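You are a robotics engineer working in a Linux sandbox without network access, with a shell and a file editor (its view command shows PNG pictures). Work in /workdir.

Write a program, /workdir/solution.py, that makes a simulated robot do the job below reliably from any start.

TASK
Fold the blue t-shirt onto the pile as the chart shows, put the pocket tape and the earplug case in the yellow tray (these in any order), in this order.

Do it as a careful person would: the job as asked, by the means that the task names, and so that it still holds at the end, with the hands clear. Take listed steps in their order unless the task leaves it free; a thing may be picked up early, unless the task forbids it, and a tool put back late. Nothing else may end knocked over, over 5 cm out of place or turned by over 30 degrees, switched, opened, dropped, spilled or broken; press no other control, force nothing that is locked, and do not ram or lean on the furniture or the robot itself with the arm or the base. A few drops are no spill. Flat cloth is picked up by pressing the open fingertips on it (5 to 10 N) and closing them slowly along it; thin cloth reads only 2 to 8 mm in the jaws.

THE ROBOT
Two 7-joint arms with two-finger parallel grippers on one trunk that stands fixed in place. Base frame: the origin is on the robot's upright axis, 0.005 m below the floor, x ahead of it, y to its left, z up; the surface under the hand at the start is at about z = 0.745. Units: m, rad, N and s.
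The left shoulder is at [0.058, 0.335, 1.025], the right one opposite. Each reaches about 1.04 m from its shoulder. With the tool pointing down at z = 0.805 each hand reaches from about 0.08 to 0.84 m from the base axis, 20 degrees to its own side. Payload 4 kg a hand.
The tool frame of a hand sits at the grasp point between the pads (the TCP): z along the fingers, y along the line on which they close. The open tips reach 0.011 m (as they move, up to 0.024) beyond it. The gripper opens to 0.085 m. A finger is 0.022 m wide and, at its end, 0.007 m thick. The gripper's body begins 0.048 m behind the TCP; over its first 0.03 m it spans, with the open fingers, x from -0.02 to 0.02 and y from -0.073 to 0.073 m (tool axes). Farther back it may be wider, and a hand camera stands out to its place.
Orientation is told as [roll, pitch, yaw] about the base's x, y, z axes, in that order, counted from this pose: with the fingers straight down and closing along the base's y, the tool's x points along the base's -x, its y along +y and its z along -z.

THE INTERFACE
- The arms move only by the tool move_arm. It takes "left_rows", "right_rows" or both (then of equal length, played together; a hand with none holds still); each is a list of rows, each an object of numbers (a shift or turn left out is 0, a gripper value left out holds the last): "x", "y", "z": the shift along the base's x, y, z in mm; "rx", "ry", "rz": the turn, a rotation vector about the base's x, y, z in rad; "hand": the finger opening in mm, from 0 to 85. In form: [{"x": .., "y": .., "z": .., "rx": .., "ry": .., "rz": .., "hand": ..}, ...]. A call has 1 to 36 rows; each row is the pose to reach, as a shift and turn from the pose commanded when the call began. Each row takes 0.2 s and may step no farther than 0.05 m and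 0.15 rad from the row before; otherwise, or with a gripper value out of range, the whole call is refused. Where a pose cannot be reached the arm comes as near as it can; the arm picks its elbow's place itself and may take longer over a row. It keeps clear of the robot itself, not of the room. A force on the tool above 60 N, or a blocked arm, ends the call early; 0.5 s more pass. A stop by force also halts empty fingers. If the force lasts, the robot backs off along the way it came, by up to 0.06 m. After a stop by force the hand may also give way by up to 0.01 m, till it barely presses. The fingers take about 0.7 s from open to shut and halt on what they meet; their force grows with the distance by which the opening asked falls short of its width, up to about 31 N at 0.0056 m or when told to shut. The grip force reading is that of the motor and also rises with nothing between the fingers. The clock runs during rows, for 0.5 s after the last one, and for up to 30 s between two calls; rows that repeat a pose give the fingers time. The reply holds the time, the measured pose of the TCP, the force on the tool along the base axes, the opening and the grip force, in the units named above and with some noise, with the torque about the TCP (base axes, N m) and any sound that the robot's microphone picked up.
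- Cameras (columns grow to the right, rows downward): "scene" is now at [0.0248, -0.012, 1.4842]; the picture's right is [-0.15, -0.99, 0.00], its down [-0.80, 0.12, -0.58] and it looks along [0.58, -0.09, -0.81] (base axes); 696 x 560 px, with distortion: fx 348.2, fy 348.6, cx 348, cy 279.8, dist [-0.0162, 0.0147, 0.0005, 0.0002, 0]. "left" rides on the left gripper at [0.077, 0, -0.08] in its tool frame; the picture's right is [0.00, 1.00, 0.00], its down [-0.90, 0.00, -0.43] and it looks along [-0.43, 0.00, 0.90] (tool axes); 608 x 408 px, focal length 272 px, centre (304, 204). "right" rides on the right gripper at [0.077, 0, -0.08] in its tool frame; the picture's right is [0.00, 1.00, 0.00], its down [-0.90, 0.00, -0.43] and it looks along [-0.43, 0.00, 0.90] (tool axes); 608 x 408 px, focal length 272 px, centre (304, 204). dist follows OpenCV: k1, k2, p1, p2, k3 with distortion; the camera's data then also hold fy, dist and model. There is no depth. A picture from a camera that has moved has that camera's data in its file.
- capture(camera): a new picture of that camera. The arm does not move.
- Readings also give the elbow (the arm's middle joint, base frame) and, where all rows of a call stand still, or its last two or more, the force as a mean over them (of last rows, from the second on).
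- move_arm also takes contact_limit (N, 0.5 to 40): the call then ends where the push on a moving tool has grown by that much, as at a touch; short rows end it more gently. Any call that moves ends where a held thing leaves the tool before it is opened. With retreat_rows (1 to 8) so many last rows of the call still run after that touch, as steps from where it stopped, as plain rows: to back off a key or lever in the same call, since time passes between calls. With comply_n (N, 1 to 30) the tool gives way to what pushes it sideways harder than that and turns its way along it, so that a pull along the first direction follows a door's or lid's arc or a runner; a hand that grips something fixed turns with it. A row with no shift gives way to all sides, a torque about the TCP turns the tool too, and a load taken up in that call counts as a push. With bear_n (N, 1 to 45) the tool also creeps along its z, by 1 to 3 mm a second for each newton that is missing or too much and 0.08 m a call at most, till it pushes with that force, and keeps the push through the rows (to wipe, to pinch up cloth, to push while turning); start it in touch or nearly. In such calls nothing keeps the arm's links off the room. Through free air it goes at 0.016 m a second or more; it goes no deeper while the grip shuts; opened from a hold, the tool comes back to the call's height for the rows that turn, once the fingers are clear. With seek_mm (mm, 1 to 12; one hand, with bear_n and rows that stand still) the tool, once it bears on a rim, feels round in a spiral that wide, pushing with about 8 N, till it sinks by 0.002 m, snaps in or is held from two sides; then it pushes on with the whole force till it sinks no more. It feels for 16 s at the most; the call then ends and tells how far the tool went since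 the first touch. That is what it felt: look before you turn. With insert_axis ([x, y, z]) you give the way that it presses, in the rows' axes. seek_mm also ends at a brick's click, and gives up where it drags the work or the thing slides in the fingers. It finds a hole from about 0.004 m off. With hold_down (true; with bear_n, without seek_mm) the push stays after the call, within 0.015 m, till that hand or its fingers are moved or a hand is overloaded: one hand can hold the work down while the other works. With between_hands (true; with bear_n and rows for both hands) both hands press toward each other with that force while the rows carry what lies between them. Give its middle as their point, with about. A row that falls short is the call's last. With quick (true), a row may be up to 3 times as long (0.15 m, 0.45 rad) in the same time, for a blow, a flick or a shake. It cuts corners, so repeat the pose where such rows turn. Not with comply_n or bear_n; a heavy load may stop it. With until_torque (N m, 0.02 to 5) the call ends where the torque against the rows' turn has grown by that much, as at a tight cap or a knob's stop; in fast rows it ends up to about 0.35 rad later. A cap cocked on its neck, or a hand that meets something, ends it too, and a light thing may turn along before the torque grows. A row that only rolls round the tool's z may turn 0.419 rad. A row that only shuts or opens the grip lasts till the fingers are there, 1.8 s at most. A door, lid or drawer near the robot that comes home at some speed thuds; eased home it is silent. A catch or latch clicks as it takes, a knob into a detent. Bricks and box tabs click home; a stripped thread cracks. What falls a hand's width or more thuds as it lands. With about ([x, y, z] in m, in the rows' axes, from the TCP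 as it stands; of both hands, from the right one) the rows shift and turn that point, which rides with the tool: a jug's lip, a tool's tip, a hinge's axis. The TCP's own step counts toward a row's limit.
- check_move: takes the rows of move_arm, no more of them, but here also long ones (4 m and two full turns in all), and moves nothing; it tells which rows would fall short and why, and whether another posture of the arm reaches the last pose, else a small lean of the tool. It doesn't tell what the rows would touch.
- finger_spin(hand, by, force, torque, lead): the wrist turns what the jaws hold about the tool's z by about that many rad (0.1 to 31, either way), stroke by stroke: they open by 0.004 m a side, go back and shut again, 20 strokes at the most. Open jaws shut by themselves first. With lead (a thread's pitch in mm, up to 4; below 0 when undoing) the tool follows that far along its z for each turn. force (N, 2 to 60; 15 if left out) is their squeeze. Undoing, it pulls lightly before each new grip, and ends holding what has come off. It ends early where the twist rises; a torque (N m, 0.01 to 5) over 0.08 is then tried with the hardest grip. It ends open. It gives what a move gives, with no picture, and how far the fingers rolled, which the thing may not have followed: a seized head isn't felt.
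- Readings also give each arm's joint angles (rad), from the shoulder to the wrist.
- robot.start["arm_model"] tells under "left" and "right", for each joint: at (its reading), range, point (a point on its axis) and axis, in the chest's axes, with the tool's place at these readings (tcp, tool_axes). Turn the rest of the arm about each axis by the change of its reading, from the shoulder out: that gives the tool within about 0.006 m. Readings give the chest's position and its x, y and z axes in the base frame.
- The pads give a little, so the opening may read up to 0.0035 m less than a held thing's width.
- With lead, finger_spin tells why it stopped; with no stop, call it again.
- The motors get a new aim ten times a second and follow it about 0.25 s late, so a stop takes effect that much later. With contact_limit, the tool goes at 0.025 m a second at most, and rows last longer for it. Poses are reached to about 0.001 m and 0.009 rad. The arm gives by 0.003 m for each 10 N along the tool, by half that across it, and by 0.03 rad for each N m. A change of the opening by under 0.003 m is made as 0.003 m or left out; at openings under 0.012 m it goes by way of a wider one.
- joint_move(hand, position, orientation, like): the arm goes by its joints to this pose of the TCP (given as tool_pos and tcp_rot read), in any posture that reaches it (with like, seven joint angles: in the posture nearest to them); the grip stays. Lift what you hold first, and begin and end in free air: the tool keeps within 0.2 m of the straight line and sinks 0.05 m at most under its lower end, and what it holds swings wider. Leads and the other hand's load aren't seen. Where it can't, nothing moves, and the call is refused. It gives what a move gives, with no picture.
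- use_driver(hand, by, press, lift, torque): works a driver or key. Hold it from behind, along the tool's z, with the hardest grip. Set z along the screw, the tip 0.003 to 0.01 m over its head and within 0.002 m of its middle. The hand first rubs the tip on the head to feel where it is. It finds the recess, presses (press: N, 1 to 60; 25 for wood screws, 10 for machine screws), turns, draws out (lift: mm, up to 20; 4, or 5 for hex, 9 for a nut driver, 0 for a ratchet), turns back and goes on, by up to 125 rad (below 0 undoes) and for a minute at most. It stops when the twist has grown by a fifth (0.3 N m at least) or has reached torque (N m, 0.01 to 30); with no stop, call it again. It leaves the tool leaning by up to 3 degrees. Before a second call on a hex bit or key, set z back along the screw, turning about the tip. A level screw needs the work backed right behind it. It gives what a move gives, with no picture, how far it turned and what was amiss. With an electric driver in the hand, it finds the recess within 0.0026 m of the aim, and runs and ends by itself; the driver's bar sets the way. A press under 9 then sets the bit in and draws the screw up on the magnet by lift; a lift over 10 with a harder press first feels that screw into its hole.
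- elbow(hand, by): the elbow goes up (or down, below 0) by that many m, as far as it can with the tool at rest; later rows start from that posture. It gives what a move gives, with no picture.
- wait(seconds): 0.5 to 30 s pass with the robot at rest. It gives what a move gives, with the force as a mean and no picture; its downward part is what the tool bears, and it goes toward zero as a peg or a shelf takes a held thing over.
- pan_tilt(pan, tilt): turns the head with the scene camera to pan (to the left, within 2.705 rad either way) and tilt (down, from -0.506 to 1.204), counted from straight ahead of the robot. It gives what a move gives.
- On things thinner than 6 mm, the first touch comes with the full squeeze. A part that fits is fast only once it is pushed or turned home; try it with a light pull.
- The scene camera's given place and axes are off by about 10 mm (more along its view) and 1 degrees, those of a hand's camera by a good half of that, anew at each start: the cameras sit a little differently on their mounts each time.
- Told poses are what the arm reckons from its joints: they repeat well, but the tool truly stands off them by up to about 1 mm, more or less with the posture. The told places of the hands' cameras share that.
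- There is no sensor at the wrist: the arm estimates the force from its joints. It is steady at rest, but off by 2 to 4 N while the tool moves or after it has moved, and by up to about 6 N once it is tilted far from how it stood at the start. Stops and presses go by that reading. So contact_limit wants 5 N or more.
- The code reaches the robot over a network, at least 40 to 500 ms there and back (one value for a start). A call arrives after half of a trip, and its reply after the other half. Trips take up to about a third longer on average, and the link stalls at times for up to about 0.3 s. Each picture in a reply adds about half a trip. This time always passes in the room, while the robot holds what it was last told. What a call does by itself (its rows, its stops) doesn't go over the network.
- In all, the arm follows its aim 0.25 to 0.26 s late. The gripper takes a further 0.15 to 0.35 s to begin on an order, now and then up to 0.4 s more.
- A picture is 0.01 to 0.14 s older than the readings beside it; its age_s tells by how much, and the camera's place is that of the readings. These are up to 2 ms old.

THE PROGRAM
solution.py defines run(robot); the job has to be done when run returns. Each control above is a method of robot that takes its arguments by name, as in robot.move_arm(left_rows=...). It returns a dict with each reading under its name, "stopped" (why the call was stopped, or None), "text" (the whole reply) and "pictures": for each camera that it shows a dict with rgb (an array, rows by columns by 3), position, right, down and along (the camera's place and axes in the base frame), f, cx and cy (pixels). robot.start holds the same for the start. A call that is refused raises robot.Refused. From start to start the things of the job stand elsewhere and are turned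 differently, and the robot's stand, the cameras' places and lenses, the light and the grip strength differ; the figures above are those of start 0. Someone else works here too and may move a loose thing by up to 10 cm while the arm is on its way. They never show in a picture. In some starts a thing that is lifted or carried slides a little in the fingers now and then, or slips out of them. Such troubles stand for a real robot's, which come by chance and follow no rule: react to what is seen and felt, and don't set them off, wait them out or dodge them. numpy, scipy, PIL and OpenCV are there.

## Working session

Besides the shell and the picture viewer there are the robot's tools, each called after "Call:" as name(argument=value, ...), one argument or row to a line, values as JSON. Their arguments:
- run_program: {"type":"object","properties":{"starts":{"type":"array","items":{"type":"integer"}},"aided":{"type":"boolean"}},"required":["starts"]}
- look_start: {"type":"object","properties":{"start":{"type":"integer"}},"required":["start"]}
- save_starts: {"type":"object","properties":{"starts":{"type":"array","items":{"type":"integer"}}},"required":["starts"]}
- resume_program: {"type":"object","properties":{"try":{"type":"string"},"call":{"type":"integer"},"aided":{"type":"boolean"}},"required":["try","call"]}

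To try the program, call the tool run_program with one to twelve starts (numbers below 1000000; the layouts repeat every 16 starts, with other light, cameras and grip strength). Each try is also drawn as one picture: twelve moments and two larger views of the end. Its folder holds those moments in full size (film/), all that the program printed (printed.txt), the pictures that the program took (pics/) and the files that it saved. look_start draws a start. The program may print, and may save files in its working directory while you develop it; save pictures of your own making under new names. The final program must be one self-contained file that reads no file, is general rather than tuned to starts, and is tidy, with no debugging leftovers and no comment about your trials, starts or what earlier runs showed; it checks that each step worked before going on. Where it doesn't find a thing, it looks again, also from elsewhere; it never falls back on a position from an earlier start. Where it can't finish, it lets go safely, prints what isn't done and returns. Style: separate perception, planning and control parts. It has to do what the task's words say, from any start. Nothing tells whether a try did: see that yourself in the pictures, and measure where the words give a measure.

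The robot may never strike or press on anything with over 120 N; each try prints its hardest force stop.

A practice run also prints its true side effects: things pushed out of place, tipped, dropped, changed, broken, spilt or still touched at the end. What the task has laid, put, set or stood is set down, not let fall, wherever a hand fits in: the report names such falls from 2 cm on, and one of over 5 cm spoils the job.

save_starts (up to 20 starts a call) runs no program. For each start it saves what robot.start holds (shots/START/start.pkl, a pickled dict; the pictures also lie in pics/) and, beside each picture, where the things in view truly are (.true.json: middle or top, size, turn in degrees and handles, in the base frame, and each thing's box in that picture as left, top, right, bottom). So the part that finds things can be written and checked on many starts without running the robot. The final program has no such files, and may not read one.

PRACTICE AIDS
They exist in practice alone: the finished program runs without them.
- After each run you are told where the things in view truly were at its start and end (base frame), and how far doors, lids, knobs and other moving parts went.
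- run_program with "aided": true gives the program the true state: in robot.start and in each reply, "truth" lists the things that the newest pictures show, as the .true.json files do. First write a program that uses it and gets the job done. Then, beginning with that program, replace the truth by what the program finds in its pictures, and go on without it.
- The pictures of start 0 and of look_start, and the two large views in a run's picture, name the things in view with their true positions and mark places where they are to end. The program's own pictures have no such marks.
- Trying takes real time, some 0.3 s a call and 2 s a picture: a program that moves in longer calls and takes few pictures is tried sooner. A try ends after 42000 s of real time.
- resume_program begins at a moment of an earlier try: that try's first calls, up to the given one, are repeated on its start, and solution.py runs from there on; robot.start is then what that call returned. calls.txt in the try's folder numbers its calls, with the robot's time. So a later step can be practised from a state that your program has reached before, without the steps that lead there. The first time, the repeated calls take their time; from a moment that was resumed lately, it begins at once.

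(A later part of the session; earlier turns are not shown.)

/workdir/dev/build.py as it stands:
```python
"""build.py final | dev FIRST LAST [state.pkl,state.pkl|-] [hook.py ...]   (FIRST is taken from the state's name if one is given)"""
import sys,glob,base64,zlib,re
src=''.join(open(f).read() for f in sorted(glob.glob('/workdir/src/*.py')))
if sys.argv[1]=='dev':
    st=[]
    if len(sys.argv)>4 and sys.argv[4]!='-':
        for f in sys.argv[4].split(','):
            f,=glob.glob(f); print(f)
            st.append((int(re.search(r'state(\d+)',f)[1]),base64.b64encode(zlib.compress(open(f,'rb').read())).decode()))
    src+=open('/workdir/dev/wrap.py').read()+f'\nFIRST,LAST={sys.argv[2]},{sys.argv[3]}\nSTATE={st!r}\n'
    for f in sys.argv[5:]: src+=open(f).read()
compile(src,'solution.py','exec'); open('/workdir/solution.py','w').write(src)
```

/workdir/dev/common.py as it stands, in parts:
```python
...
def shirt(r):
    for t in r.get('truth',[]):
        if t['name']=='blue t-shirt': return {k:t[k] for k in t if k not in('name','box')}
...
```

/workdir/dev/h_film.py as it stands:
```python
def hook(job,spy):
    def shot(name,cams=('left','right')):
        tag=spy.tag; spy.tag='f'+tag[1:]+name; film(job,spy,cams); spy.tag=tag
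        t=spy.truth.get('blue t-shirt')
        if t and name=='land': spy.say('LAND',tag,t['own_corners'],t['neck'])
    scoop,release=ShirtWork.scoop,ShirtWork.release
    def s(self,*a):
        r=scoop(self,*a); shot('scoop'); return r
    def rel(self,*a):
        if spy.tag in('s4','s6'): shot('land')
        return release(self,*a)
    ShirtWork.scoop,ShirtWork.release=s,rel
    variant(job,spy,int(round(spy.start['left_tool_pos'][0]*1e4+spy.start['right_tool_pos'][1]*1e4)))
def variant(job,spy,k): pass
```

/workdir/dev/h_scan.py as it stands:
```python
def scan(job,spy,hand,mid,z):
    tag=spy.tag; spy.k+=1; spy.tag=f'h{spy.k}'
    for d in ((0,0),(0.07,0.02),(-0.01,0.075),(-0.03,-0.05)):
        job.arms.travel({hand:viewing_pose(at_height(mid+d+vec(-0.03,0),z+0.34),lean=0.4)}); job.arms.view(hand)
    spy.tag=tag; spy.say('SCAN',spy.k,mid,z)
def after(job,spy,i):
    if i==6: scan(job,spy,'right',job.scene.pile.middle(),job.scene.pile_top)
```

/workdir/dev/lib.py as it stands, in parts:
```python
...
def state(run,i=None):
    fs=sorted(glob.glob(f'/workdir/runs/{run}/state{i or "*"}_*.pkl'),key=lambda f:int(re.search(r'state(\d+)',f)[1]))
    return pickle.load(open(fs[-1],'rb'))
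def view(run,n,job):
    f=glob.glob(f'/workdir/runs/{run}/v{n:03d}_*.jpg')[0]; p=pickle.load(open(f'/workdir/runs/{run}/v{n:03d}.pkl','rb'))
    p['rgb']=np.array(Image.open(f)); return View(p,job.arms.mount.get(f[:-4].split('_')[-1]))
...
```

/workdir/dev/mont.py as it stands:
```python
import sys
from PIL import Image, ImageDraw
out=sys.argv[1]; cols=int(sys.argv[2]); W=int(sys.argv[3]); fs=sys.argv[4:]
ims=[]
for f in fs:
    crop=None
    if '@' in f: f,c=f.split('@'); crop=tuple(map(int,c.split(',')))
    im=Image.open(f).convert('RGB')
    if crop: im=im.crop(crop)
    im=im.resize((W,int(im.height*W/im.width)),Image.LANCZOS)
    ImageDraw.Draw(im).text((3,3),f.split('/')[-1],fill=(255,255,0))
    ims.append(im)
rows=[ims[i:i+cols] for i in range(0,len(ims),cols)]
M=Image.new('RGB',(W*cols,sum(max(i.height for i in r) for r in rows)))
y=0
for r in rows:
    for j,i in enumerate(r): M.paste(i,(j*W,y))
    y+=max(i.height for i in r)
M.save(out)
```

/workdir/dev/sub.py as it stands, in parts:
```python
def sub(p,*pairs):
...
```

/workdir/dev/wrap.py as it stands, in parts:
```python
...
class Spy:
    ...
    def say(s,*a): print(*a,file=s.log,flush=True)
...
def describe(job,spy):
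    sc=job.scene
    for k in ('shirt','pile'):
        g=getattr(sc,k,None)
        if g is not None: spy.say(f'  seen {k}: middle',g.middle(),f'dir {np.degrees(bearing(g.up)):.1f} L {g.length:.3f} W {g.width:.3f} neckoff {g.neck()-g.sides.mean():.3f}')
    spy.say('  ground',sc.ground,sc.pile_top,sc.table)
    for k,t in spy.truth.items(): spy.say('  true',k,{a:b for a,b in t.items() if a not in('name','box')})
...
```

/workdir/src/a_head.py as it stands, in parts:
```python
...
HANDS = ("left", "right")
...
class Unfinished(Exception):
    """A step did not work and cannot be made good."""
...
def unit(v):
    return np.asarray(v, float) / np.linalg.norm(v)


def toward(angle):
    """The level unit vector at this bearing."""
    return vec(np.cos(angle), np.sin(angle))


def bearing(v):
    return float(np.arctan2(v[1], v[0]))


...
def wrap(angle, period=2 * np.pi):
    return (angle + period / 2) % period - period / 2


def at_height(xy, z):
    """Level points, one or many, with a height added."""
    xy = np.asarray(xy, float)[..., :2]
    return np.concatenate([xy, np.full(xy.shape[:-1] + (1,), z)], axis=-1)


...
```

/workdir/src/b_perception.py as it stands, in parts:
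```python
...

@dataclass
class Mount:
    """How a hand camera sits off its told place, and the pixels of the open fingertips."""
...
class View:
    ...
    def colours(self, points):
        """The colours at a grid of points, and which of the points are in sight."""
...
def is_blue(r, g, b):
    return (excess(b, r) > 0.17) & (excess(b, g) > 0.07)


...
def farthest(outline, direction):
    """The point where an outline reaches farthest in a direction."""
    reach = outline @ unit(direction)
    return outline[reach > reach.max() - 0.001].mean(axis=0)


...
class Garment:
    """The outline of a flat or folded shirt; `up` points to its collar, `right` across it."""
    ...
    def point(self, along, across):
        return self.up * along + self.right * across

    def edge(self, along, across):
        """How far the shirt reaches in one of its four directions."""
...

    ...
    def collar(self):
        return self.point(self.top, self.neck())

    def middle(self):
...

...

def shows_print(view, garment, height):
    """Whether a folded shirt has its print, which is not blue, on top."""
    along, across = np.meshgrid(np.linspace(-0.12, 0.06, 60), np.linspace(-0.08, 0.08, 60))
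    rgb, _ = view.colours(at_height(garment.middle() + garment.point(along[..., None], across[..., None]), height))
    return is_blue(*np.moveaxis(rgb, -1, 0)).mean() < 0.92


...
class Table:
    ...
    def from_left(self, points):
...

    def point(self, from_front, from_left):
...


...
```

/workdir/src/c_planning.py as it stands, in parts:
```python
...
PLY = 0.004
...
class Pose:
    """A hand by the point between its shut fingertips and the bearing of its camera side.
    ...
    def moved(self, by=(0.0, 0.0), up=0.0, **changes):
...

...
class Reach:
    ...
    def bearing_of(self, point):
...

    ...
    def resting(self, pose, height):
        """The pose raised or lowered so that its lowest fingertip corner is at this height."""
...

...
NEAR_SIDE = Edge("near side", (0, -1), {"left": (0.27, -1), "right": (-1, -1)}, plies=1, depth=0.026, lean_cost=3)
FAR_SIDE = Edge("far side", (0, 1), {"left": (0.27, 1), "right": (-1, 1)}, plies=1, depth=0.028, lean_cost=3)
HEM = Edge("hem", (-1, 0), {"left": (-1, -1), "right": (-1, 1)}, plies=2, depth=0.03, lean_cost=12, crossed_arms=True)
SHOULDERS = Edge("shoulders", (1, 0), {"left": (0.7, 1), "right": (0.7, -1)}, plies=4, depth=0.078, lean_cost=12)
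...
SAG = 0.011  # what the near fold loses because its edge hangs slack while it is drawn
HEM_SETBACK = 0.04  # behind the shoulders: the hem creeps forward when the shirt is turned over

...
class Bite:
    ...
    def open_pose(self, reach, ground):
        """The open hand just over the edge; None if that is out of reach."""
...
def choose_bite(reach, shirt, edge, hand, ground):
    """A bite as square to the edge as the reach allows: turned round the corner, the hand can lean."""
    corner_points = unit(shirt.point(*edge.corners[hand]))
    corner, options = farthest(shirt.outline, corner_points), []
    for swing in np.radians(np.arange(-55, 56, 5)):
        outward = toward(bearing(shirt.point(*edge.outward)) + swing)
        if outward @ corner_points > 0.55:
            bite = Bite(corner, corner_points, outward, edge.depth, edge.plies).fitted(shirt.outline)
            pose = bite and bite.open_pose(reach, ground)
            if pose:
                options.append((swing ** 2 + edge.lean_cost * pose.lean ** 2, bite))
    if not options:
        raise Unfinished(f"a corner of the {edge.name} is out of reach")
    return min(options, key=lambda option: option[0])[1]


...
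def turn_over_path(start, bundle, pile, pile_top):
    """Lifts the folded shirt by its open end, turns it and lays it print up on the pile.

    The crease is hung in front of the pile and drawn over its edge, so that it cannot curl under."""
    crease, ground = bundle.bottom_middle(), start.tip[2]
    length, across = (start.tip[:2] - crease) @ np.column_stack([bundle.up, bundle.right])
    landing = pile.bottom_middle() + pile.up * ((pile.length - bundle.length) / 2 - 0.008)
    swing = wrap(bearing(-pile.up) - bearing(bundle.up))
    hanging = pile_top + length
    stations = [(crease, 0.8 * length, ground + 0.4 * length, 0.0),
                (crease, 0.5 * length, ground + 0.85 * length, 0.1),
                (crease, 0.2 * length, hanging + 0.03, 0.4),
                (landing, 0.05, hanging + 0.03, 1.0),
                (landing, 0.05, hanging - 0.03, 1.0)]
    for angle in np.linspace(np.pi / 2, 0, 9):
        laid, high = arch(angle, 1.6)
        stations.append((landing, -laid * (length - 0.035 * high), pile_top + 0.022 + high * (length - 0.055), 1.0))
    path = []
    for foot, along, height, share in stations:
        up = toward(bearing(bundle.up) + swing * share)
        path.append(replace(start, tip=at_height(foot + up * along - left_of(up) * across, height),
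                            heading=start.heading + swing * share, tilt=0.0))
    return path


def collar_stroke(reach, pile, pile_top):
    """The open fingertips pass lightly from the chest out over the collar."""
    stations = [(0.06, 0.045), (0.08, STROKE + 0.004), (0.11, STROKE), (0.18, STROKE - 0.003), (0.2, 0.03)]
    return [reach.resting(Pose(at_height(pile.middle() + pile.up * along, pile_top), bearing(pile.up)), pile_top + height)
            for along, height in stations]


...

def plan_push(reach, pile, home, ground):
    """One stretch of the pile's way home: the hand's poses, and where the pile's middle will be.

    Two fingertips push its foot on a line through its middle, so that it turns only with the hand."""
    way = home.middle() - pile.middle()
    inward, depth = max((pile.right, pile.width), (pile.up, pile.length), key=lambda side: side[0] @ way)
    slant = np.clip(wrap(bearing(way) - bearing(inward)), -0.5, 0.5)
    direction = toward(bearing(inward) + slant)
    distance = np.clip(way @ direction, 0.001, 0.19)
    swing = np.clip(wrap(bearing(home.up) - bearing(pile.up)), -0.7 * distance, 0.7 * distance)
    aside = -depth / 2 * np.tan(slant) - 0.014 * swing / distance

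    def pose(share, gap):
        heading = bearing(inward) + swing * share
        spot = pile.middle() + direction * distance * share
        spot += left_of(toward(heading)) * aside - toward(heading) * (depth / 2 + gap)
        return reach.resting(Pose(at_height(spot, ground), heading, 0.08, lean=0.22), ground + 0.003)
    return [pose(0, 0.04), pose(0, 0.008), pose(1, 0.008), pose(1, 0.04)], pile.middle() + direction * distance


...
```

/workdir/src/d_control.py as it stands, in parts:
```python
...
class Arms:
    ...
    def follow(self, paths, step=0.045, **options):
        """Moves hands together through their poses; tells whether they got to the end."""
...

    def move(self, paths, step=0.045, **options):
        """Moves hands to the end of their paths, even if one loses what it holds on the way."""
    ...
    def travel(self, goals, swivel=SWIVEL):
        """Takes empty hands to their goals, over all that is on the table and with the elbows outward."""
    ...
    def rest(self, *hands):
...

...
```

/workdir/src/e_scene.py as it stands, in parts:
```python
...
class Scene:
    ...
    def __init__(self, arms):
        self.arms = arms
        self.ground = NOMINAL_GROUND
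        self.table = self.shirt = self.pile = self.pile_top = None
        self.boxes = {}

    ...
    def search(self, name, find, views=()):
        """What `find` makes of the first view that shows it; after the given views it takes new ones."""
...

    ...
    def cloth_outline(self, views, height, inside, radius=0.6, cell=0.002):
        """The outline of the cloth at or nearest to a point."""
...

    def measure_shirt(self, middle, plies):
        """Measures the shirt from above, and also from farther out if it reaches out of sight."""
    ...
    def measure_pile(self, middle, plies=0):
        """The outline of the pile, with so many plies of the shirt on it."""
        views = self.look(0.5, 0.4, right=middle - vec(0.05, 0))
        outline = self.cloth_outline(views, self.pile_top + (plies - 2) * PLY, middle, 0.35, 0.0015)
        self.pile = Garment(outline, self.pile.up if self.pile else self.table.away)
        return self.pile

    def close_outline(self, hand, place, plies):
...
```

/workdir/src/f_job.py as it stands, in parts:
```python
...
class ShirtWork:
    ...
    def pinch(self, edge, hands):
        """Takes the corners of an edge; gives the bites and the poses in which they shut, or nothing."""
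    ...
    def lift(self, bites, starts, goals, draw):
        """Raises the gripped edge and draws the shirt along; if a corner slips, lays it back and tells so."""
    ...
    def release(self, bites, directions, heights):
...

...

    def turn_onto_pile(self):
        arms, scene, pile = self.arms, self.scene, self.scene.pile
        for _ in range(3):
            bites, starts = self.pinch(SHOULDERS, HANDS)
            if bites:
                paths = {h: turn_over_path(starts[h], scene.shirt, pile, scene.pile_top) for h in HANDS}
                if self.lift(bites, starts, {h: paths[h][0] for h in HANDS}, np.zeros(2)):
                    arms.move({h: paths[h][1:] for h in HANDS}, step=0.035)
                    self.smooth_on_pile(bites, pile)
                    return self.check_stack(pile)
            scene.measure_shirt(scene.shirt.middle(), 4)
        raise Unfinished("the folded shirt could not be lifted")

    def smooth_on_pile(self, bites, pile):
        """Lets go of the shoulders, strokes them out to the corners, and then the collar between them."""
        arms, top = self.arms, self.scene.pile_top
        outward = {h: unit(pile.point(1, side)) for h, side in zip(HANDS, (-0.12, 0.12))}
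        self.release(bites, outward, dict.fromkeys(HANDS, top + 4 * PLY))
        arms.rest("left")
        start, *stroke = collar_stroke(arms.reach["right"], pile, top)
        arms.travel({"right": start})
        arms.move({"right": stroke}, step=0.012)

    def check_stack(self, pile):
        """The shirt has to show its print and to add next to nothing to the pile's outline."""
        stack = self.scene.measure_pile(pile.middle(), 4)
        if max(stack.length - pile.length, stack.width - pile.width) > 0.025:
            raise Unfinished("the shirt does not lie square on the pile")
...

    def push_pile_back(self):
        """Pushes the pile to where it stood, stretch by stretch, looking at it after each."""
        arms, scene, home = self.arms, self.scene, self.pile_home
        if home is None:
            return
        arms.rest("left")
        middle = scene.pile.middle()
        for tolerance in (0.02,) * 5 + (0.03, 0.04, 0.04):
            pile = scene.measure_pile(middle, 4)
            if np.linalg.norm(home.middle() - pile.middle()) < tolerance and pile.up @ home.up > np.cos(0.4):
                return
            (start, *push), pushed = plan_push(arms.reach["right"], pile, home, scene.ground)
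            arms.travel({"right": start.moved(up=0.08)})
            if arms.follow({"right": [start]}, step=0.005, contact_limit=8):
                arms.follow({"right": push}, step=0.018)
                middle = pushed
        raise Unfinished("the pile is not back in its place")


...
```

View /tmp/b.png

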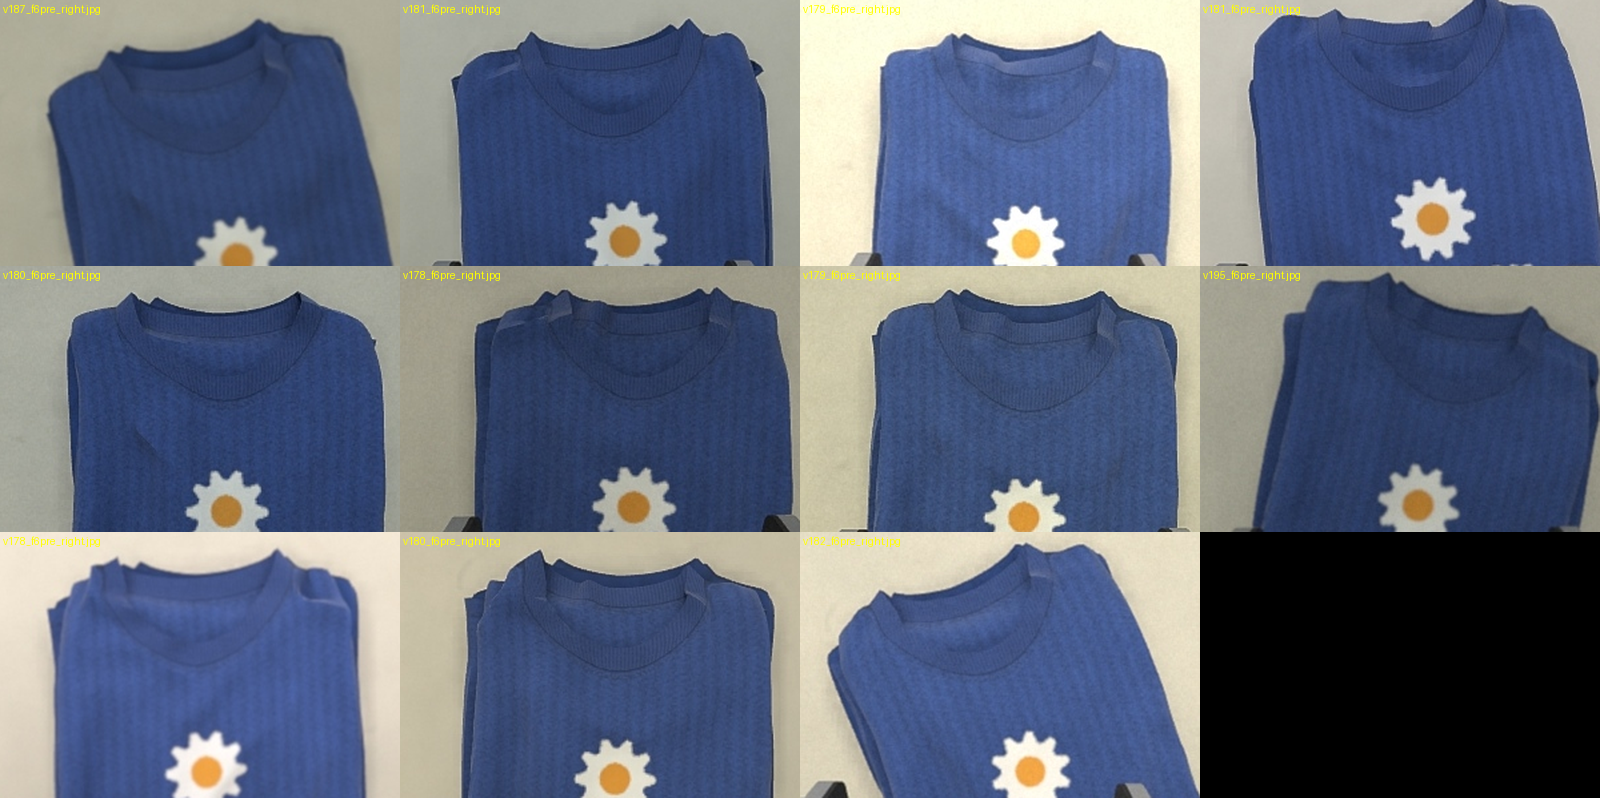

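```bash
cd /workdir && python3 dev/stack.py 023 | cut -c1-260
```

```text
023_start49 pile 0.352 0.271 stack 0.352 0.276 corners [[-156, -140], [-165, 134], [156, 120], [169, -115]] hem [[157, -29], [106, 41]] neck [154, 7] top 33 true pile [[3, 1]]
023_start50 pile 0.349 0.269 stack 0.343 0.289 corners [[151, -146], [-172, -140], [-169, 136], [152, 134]] hem [[145, -63], [126, 65]] neck [153, -2] top 34 true pile [[5, -1]]
023_start51 pile 0.354 0.271 stack 0.355 0.282 corners [[-162, -138], [-159, 137], [176, 111], [148, -138]] hem [[144, -50], [139, 37]] neck [164, 9] top 35 true pile [[1, 2]]
023_start52 pile 0.350 0.268 stack 0.343 0.269 corners [[146, -134], [-173, -134], [-171, 130], [152, 125]] hem [[136, -40], [144, 26]] neck [134, -13] top 38 true pile [[0, 0]]
023_start53 pile 0.353 0.270 stack 0.344 0.279 corners [[152, -135], [-172, -139], [-168, 136], [152, 131]] hem [[147, -35], [121, 74]] neck [148, -15] top 32 true pile [[1, -4]]
023_start54 pile 0.354 0.271 stack 0.352 0.285 corners [[-170, -137], [-174, 138], [146, 130], [143, -133]] hem [[135, -47], [85, 94]] neck [148, 23] top 39 true pile [[1, -5]]
023_start55 pile 0.351 0.270 stack 0.345 0.271 corners [[154, -134], [-171, -122], [-160, 140], [157, 127]] hem [[146, -32], [122, 78]] neck [156, -2] top 36 true pile [[4, -1]]
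023_start58 pile 0.348 0.268 stack 0.352 0.275 corners [[-151, -142], [-156, 133], [155, 131], [164, -129]] hem [[150, -23], [130, 56]] neck [150, -5] top 37 true pile [[3, -2]]
023_start60 pile 0.348 0.268 stack 0.351 0.269 corners [[160, -126], [-174, -115], [-152, 147], [165, 131]] hem [[153, -16], [164, 123]] neck [139, 0] top 38 true pile [[7, 1]]
023_start61 pile 0.351 0.270 stack 0.348 0.274 corners [[-164, -140], [-166, 133], [151, 128], [164, -132]] hem [[154, -48], [103, 108]] neck [157, 1] top 34 true pile [[3, -1]]
023_start62 pile 0.351 0.269 stack 0.345 0.286 corners [[146, -144], [-174, -139], [-173, 137], [143, 135]] hem [[143, -53], [100, 104]] neck [144, -2] top 35 true pile [[2, 0]]
```

View /tmp/a.png

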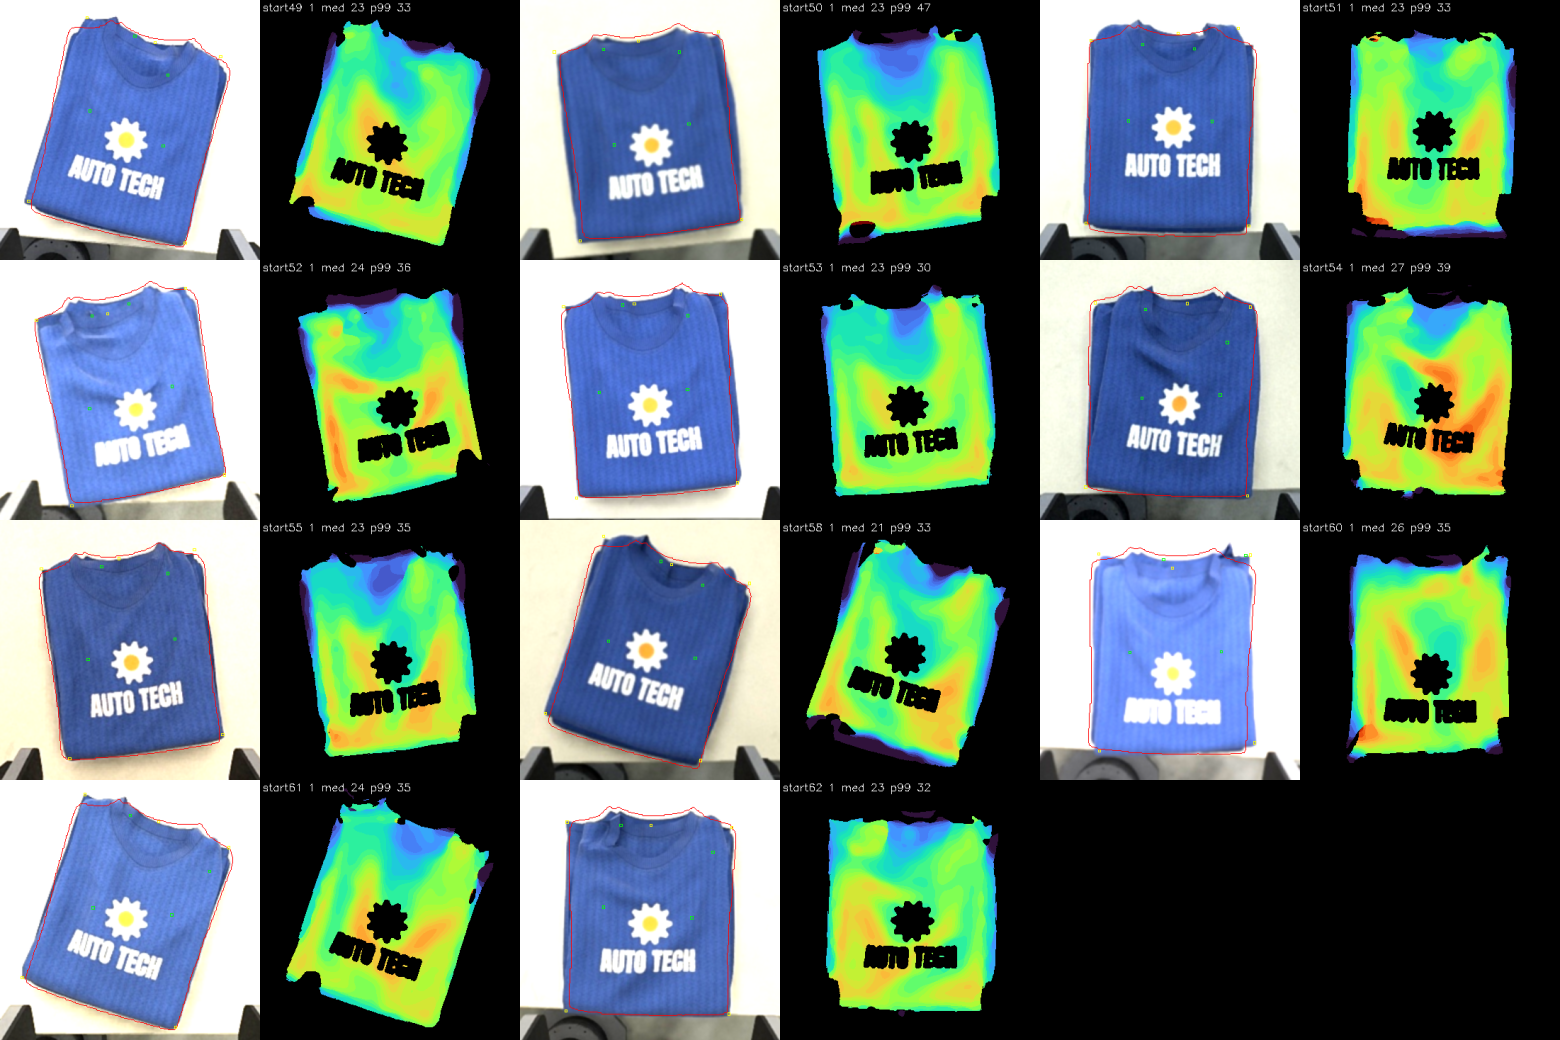

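```bash
cd /workdir && cat dev/sub.py; cat > /tmp/t.py <<'E'
exec(open('/workdir/dev/lib.py').read())
def pp(view,g,h):
    along, across = np.meshgrid(np.linspace(-0.14, 0.12, 130), np.linspace(-0.1, 0.1, 100))
    rgb,_=view.colours(at_height(g.middle()+g.point(along[...,None],across[...,None]),h))
    m=~is_blue(*np.moveaxis(rgb,-1,0)); return np.round([m.mean()*100,along[m].mean()*1e3,across[m].mean()*1e3]) if m.any() else None
for d in sorted(glob.glob('/workdir/runs/02[34]*')):
    run=d.split('/')[-1]
    if not glob.glob(d+'/state6_*'): continue
    j=state(run,6); pile=j.scene.pile; top=j.scene.pile_top; out=[]
    for tag,h in (('s5',0),('f6pre',0.024),('s6',0.024)):
        f=sorted(glob.glob(d+f'/v*_{tag}_right.jpg'))
        if not f: continue
        v=view(run,int(f[-1].split('/v')[-1][:3]),j); o=j.scene.cloth_outline([v],top+(0.008 if h else -0.008),pile.middle(),0.35,0.0015)
        out+=[tag,pp(v,pile,top+h)]
        if h: out+=[[round((np.percentile(o@x,97)-np.percentile(pile.outline@x,97))*1e3) for x in (pile.up,-pile.up,pile.right,-pile.right)]]
    print(run,*out)
E
python3 /tmp/t.py
```

```text
def sub(p,*pairs):
    p='/workdir/src/'+p; s=open(p).read()
    for a,b in pairs:
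        if isinstance(a,tuple):
            i=s.index(a[0]); j=s.index(a[1],i) if a[1] else len(s); s=s[:i]+b+s[j:]
        else:
            assert s.count(a)==1,(a,s.count(a)); s=s.replace(a,b)
    open(p,'w').write(s)
023_start49 s5 [ 18. -55.  -1.] s6 [ 16. -57.  -3.] [1, -5, -4, 6]
023_start50 s5 [ 19. -54.  -1.] s6 [ 18. -64.  -1.] [-8, 2, 7, 6]
023_start51 s5 [ 17. -55.  -1.] s6 [ 16. -34.   6.] [8, -5, -1, 1]
023_start52 s5 [ 19. -55.  -2.] s6 [ 17. -73.   2.] [-7, 2, -4, -1]
023_start53 s5 [ 17. -55.  -2.] s6 [ 16. -63.  -1.] [-5, -4, 5, -5]
023_start54 s5 [ 17. -55.  -2.] s6 [ 15. -61.  12.] [-5, 2, 10, -3]
023_start55 s5 [ 20. -55.  -1.] s6 [ 17. -60.   1.] [-7, -4, -1, -5]
023_start58 s5 [ 18. -54.  -1.] s6 [ 17. -42.  -5.] [6, -5, 1, 3]
023_start60 s5 [ 19. -54.  -1.] s6 [ 18. -78.   7.] [-3, 4, 6, -6]
023_start61 s5 [ 20. -56.  -1.] s6 [ 17. -55.  -1.] [-2, -6, -4, 2]
023_start62 s5 [ 19. -55.  -1.] s6 [ 17. -61.  -1.] [-8, 1, 1, 6]
024_start50 s5 [ 18. -54.  -2.] f6pre [ 19. -72.  14.] [-4, 20, 4, 2] s6 [ 14.  26. -16.] [34, -4, 3, 4]
024_start51 s5 [ 17. -55.  -1.] f6pre [ 17. -59.  13.] [-4, 7, 4, 7] s6 [ 10.  11. -20.] [28, -5, 3, 15]
024_start52 s5 [ 19. -55.  -1.] f6pre [ 17. -59.   3.] [-4, 6, -2, 1] s6 [ 11.  28. -24.] [26, -5, -5, 9]
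024_start53 s5 [ 17. -55.  -2.] f6pre [ 16. -40.   8.] [15, -11, 9, 8] s6 [15.  3.  7.] [22, -5, 9, 7]
024_start54 s5 [ 17. -55.  -2.] f6pre [ 15. -53.   4.] [-3, 5, 3, -2] s6 [ 11.  23. -12.] [30, -5, -4, 4]
024_start56 s5 [ 18. -55.  -2.] f6pre [ 16. -60.   3.] [-5, 14, 7, -2] s6 [14. 11. -7.] [42, -5, 1, 5]
024_start57 s5 [ 19. -54.  -1.] f6pre [ 17. -68.  -1.] [-4, 20, -4, 0] s6 [ 11.  22. -28.] [31, -5, -3, 9]
024_start59 s5 [ 18. -54.  -1.] f6pre [ 16. -58.  -2.] [-3, 16, 2, 7] s6 [ 13.  15. -18.] [26, -4, 7, 10]
024_start60 s5 [ 19. -54.  -1.] f6pre [ 19. -57.  -1.] [0, 11, -8, 13] s6 [ 11.  40. -34.] [30, -5, -4, 12]
024_start62 s5 [ 19. -55.  -1.] f6pre [ 17. -60.  -7.] [-2, 11, -7, 4] s6 [ 12.  27. -32.] [30, -5, -5, 12]
024_start63 s5 [ 19. -55.  -2.] f6pre [ 21. -73.  21.] [-2, 13, 3, -5] s6 [ 13.  24. -15.] [26, -5, 3, -2]
```

```bash
cd /workdir && cat > dev/drag.py <<'E'
exec(open('/workdir/dev/lib.py').read())
import ast
for d in sorted(glob.glob(f'/workdir/runs/{sys.argv[1]}*')):
    run=d.split('/')[-1]
    if not glob.glob(d+'/state6_*'): continue
    j=state(run,6); pile=j.scene.pile; top=j.scene.pile_top
    full=open(d+'/log.txt').read(); log=full.split('=== STEP 6')[1].split('=== STEP 7')[0]
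    t=ast.literal_eval(re.search(r'true blue t-shirt (.*)',log)[1])
    loc=lambda p:np.round((np.array(p)[...,:2]-pile.middle())@np.column_stack([pile.up,pile.right])*1e3).astype(int)
    m=re.search(r'LAND s6 (\[\[.*\]\]) (.*)',log)
    v=re.search('VARIANT.*',full)
    if m:
        c=ast.literal_eval(m[1]); print(run,v and v[0],'bundle %.3f %.3f'%(j.scene.shirt.length,j.scene.shirt.width),'sleeves at land',loc(c[2:]).tolist(),'shift',(loc(t['own_corners'][2:])-loc(c[2:])).tolist(),'pile h %.1f'%((top-j.scene.ground)*1e3), 'top',round((t['top_z']-top)*1e3))
E
python3 dev/drag.py 023; python3 dev/drag.py 024;  python3 dev/mont.py /tmp/b.png 4 400 runs/024_start{50,52,53,59}/v*_f6{scoop,land}_*.jpg
```

```text
023_start49 VARIANT 5.5 bundle 0.347 0.280 sleeves at land [[12, -74], [-13, 61]] shift [[4, 0], [0, 0]] pile h 39.0 top 33
023_start50 VARIANT 5.5 bundle 0.358 0.292 sleeves at land [[-20, -63], [1, 66]] shift [[3, -1], [2, 0]] pile h 38.6 top 34
023_start51 VARIANT 4 bundle 0.358 0.286 sleeves at land [[-4, -70], [13, 69]] shift [[18, -1], [4, 1]] pile h 37.4 top 35
023_start52 VARIANT 4 bundle 0.352 0.268 sleeves at land [[-18, -73], [-7, 71]] shift [[0, -1], [0, 0]] pile h 38.8 top 38
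023_start53 VARIANT 4 bundle 0.361 0.279 sleeves at land [[3, -86], [-4, 63]] shift [[0, 0], [0, 0]] pile h 38.9 top 32
023_start54 VARIANT 4 bundle 0.371 0.284 sleeves at land [[25, -472], [-124, -444]] shift [[-40, 424], [119, 529]] pile h 38.2 top 39
023_start55 VARIANT 4 bundle 0.352 0.272 sleeves at land [[-9, -72], [9, 77]] shift [[1, -1], [1, 0]] pile h 38.2 top 36
023_start58 VARIANT 5.5 bundle 0.353 0.275 sleeves at land [[-23, -72], [1, 76]] shift [[18, 0], [7, 1]] pile h 39.0 top 37
023_start60 VARIANT 5.5 bundle 0.349 0.263 sleeves at land [[-6, -67], [-2, 88]] shift [[0, -1], [2, -1]] pile h 38.6 top 38
023_start61 VARIANT 5.5 bundle 0.354 0.270 sleeves at land [[-16, -61], [13, 69]] shift [[1, 0], [0, 1]] pile h 38.6 top 34
023_start62 VARIANT 5.5 bundle 0.356 0.280 sleeves at land [[2, -79], [-15, 71]] shift [[1, 0], [4, 0]] pile h 38.4 top 35
024_start50 VARIANT 0.046 0.009 bundle 0.371 0.280 sleeves at land [[1, -73], [-20, 47]] shift [[46, 11], [18, -3]] pile h 38.7 top 66
024_start51 VARIANT 0.036 0.009 bundle 0.363 0.288 sleeves at land [[-13, -54], [-8, 48]] shift [[26, 0], [10, 0]] pile h 37.5 top 69
024_start52 VARIANT 0.036 0.013 bundle 0.360 0.275 sleeves at land [[-4, -62], [7, 73]] shift [[31, 4], [7, -2]] pile h 38.9 top 70
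024_start53 VARIANT 0.036 0.013 bundle 0.366 0.288 sleeves at land [[0, -62], [3, 55]] shift [[30, -4], [15, 0]] pile h 38.0 top 52
024_start54 VARIANT 0.036 0.009 bundle 0.374 0.271 sleeves at land [[-8, -65], [21, 64]] shift [[27, 5], [9, -4]] pile h 38.2 top 70
024_start56 VARIANT 0.046 0.009 bundle 0.370 0.279 sleeves at land [[-16, -62], [-20, 54]] shift [[38, 13], [9, -3]] pile h 38.4 top 68
024_start57 VARIANT 0.046 0.013 bundle 0.366 0.274 sleeves at land [[-6, -71], [-4, 64]] shift [[38, 7], [8, -1]] pile h 38.6 top 71
024_start59 VARIANT 0.046 0.013 bundle 0.368 0.286 sleeves at land [[2, -471], [-164, -431]] shift [[38, 402], [188, 498]] pile h 38.3 top 66
024_start60 VARIANT 0.046 0.009 bundle 0.372 0.268 sleeves at land [[3, -77], [4, 75]] shift [[40, 7], [13, 0]] pile h 38.6 top 76
024_start62 VARIANT 0.046 0.013 bundle 0.366 0.274 sleeves at land [[2, -77], [-9, 66]] shift [[37, 17], [15, -1]] pile h 38.3 top 69
024_start63 VARIANT 0.046 0.013 bundle 0.376 0.275 sleeves at land [[-5, -71], [16, 74]] shift [[36, 13], [4, 0]] pile h 37.8 top 70
```

View /tmp/b.png

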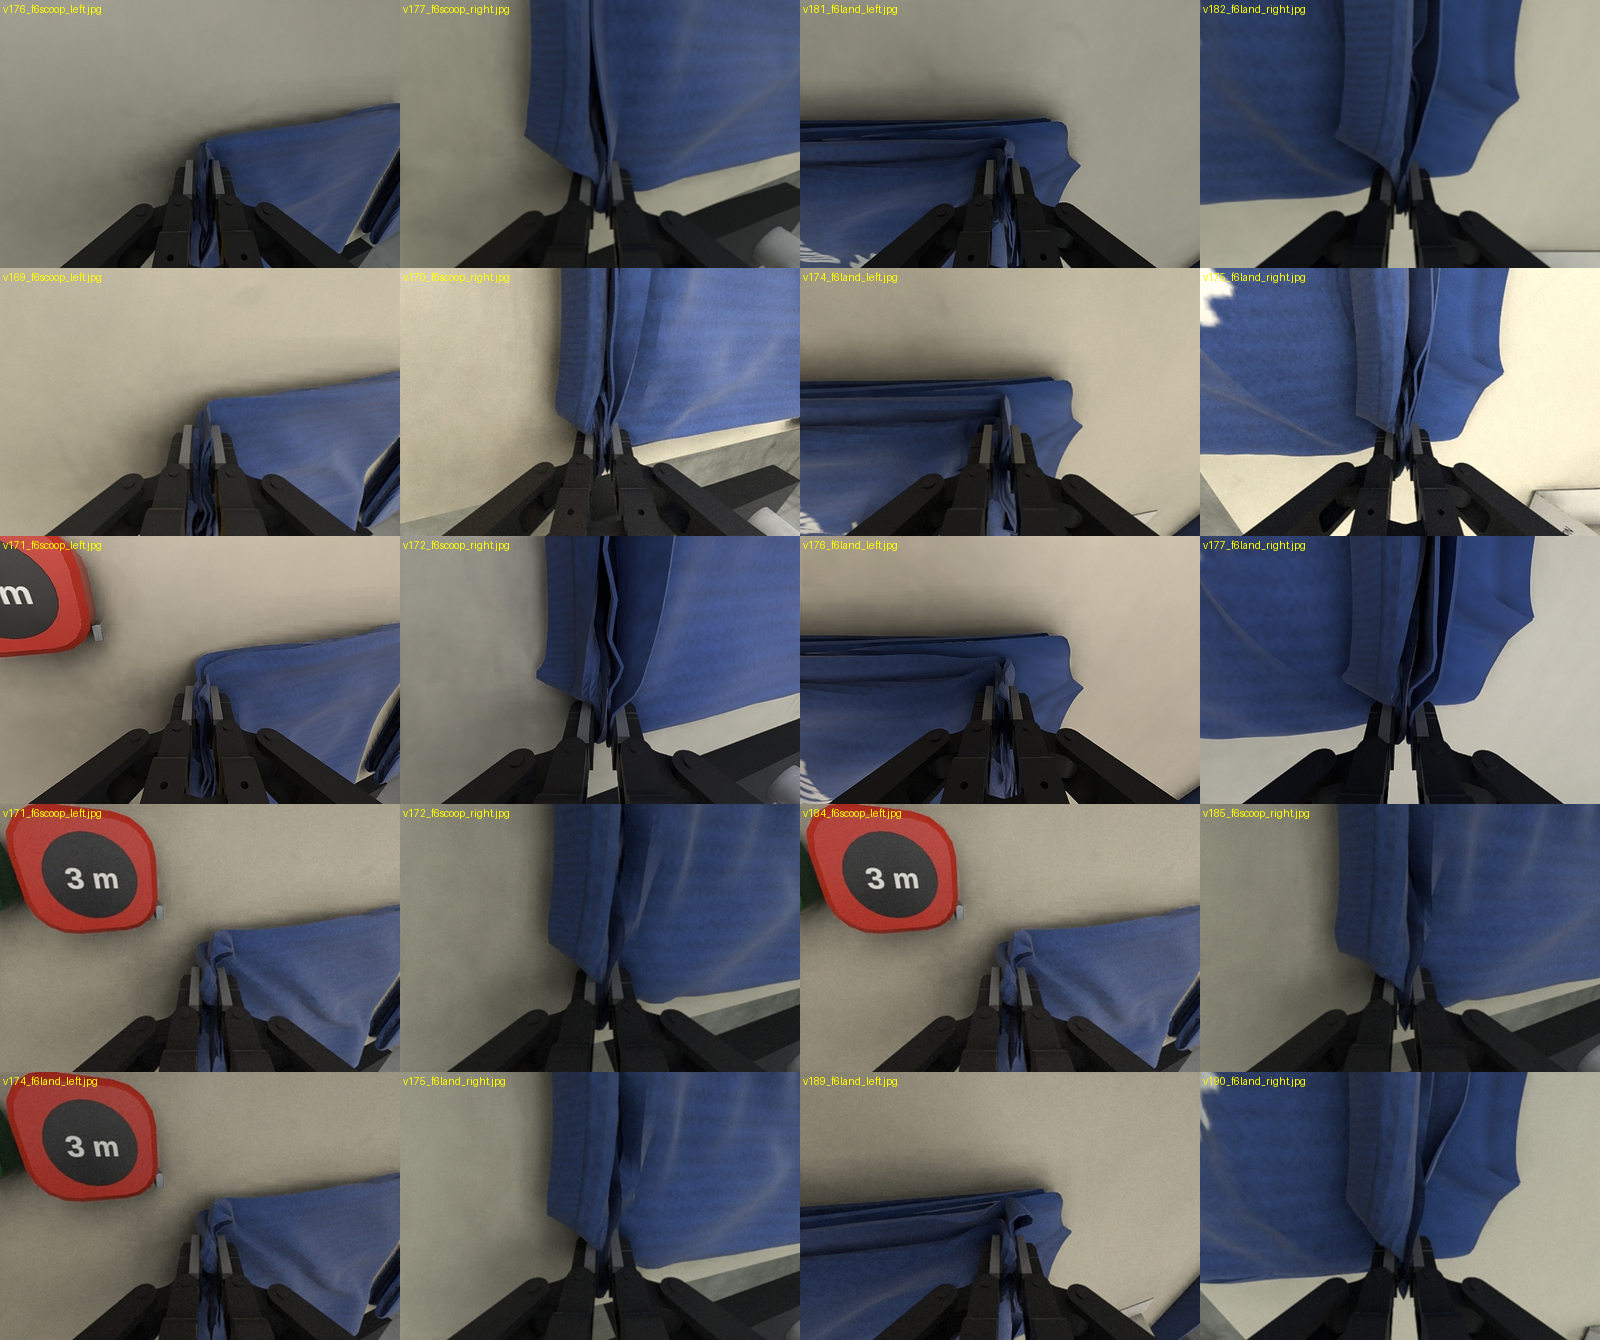

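```bash
cd /workdir && cp -r src old/src_v5 && cat > /tmp/e.py <<'E'
exec(open('/workdir/dev/sub.py').read())
sub('c_planning.py',(('def collar_stroke','def plan_push'),''),
 ('HEM_SETBACK = 0.04 ','HEM_SETBACK = 0.044 '),
 ('/ 2 - 0.008)\n','/ 2 - 0.003)\n'),
 ('''    corner, options = farthest(shirt.outline, corner_points), []
''','''    corner, options = farthest(shirt.outline, corner_points), []
    spare_reach = toward(reach.bearing_of(corner)) * 0.015
'''),
 ('''            if pose:
                options''','''            if pose and replace(bite, anchor=bite.anchor + spare_reach).open_pose(reach, ground):
                options'''))
sub('b_perception.py',(('def shows_print','@dataclass\nclass Box'),'''def find_print(view, garment, height):
    """The middle of the print, which is not blue, on top of a folded shirt; None if it shows none."""
    along, across = np.meshgrid(np.linspace(-0.14, 0.12, 130), np.linspace(-0.1, 0.1, 100))
    points = garment.middle() + garment.point(along[..., None], across[..., None])
    printed = ~is_blue(*np.moveaxis(view.colours(at_height(points, height))[0], -1, 0))
    return points[printed].mean(axis=0) if printed.mean() > 0.05 else None


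def overhang(stack, pile):
    """How far the outline of a pile has grown on its worst side."""
    sides = np.column_stack([pile.up, -pile.up, pile.right, -pile.right])
    return np.max(np.percentile(stack.outline @ sides, 97, axis=0) - np.percentile(pile.outline @ sides, 97, axis=0))


'''))
sub('e_scene.py',('self.pile = self.pile_top = None','self.pile = self.pile_top = self.pile_print = None'),
 ('''        return self.pile
''','''        self.pile_print = find_print(views[0], self.pile, self.pile_top + 1.5 * plies * PLY)
        return self.pile
'''),('"""The outline of the pile, with so many','"""The outline and the print of the pile, with so many'))
sub('f_job.py',(('    def turn_onto_pile','    def push_pile_back'),'''    def turn_onto_pile(self):
        """Lifts the shirt by its shoulders, lays it print up on the pile and strokes the shoulders flat."""
        arms, scene, pile = self.arms, self.scene, self.scene.pile
        outward = {"left": unit(pile.point(1, -0.12)), "right": unit(pile.point(1, 0.12))}
        for _ in range(3):
            bites, starts = self.pinch(SHOULDERS, HANDS)
            if bites:
                paths = {h: turn_over_path(starts[h], scene.shirt, pile, scene.pile_top) for h in HANDS}
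                if self.lift(bites, starts, {h: paths[h][0] for h in HANDS}, np.zeros(2)):
                    arms.move({h: paths[h][1:] for h in HANDS}, step=0.035)
                    self.release(bites, outward, dict.fromkeys(HANDS, scene.pile_top + STROKE))
                    return self.check_stack()
            scene.measure_shirt(scene.shirt.middle(), 4)
        raise Unfinished("the folded shirt could not be lifted")

    def check_stack(self):
        """The shirt has to add next to nothing to the pile's outline and to show its print where the pile did."""
        scene = self.scene
        pile, pile_print = scene.pile, scene.pile_print
        self.arms.rest("left")
        if overhang(scene.measure_pile(pile.middle(), 4), pile) > 0.025:
            raise Unfinished("the shirt does not lie square on the pile")
        if pile_print is not None:
            if scene.pile_print is None or np.linalg.norm(scene.pile_print - pile_print) > 0.035:
                raise Unfinished("the shirt does not show its print as the pile does")

'''))
E
python3 /tmp/e.py; cat > dev/h_x.py <<'E'
def variant(job,spy,k):
    global STROKE
    STROKE=(0.0195,0.024)[k%2]; spy.say('VARIANT',STROKE)
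def after(job,spy,i):
    if i==6:
        sc,a=job.scene,job.arms; pile=sc.pile
        scan(job,spy,'right',pile.middle(),sc.pile_top); describe(job,spy)
        spy.say('TOP1',round((spy.truth['blue t-shirt']['top_z']-sc.pile_top)*1e3))
        for al,ac in ((-0.02,-0.075),(-0.02,0.075)):
            p=a.reach['right'].resting(Pose(at_height(pile.middle()+pile.point(al,ac),sc.pile_top),bearing(pile.up),0.03),sc.pile_top+0.014)
            a.travel({'right':p.moved(up=0.04)}); a.follow({'right':[p,p.moved(up=0.04)]},step=0.008)
        scan(job,spy,'right',pile.middle(),sc.pile_top)
        spy.say('TOP2',round((spy.truth['blue t-shirt']['top_z']-sc.pile_top)*1e3))
E
python3 dev/build.py dev 0 10 - dev/h_film.py dev/h_scan.py dev/h_x.py; cat > /tmp/t.py <<'E'
exec(open('/workdir/dev/lib.py').read())
old={}; exec(''.join(open(f).read() for f in sorted(glob.glob('/workdir/old/src_v5/*.py'))),dict(__name__='sol') if 0 else old.update(__name__='sol') or old)
for d in sorted(glob.glob('/workdir/runs/024*')):
    run=d.split('/')[-1]; out=[]
    for i,e in ((2,NEAR_SIDE),(6,SHOULDERS)):
        if not glob.glob(d+f'/state{i}_*'): continue
        j=state(run,i)
        for h in HANDS:
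            a=choose_bite(j.arms.reach[h],j.scene.shirt,e,h,j.scene.ground); b=old['choose_bite'](j.arms.reach[h],j.scene.shirt,e,h,j.scene.ground)
            out.append(round(np.degrees(wrap(bearing(a.outward)-bearing(b.outward)))))
    print(run,out)
E
python3 /tmp/t.py
```

```text
024_start48 [0, 0]
024_start50 [0, 0, 0, 0]
024_start51 [0, 0, 0, 0]
024_start52 [0, 0, 0, 0]
024_start53 [0, 0, 0, 0]
024_start54 [0, 0, 0, 0]
024_start56 [0, 0, 0, 0]
024_start57 [0, 0, 0, 0]
024_start59 [0, 0, 0, 0]
024_start60 [0, 0, 0, 0]
024_start62 [0, 0, 0, 0]
024_start63 [0, 0, 0, 0]
```

```bash
cd /workdir && cat > /tmp/e.py <<'E'
exec(open('/workdir/dev/sub.py').read())
sub('c_planning.py',(('            if pose and replace(bite','    if not options'),'''            if pose:
                at_limit = replace(bite, anchor=bite.anchor + spare_reach).open_pose(reach, ground) is None
                options.append(((at_limit, swing ** 2 + edge.lean_cost * pose.lean ** 2), bite))
'''))
E
python3 /tmp/e.py; cat > /tmp/t.py <<'E'
exec(open('/workdir/dev/lib.py').read())
old=dict(__name__='sol'); exec(''.join(open(f).read() for f in sorted(glob.glob('/workdir/old/src_v5/*.py'))),old)
for d in sorted(glob.glob('/workdir/runs/024*')):
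    run=d.split('/')[-1]; out=[]
    for i,e,mg,lm in ((3,FAR_SIDE,0.135,0.29),(4,HEM,0.003,0.39)):
        if not glob.glob(d+f'/state{i}_*'): continue
        j=state(run,i); sh=j.scene.shirt; t=j.scene.table
        sh=Garment(sh.outline+t.left*max(0,min(t.from_left(sh.collar())-mg,lm-sh.collar()[1])),sh.up)
        for h in HANDS:
            a=choose_bite(j.arms.reach[h],sh,e,h,j.scene.ground); b=old['choose_bite'](j.arms.reach[h],sh,e,h,j.scene.ground)
            n=bearing(sh.point(*e.outward))
            out.append((round(np.degrees(wrap(bearing(b.outward)-n))),round(np.degrees(wrap(bearing(a.outward)-n))),round(float(a.open_pose(j.arms.reach[h],j.scene.ground).lean),2)))
    print(run,out)
E
python3 /tmp/t.py;python3 dev/build.py dev 0 10 - dev/h_film.py dev/h_scan.py dev/h_x.py
```

```text
024_start48 [(45, 45, 0.52), (0, 0, 0.0)]
024_start50 [(35, 35, 0.38), (0, 5, 0.0), (-30, -30, 0.14), (0, 0, 0.0)]
024_start51 [(40, 40, 0.54), (0, 0, 0.0), (-25, -25, 0.16), (0, 0, 0.0)]
024_start52 [(45, 45, 0.5), (5, 10, 0.06), (-25, -25, 0.14), (0, 0, 0.0)]
024_start53 [(45, 45, 0.54), (0, 5, 0.04), (-40, -40, 0.2), (0, 0, 0.0)]
024_start54 [(40, 40, 0.52), (0, 5, 0.0), (-15, -15, 0.12), (0, 0, 0.0)]
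024_start56 [(55, 55, 0.64), (0, 0, 0.0), (-10, -10, 0.08), (0, 0, 0.0)]
024_start57 [(35, 35, 0.46), (0, 0, 0.0), (-20, -20, 0.12), (0, 0, 0.0)]
024_start59 [(50, 50, 0.6), (0, 0, 0.0), (-30, -30, 0.2), (0, 0, 0.0)]
024_start60 [(50, 50, 0.64), (0, 0, 0.0), (-25, -25, 0.14), (0, 0, 0.0)]
024_start62 [(50, 50, 0.64), (10, 10, 0.1), (-15, -15, 0.1), (0, 0, 0.0)]
024_start63 [(40, 40, 0.5), (0, 0, 0.0), (-25, -25, 0.14), (0, 0, 0.0)]
```

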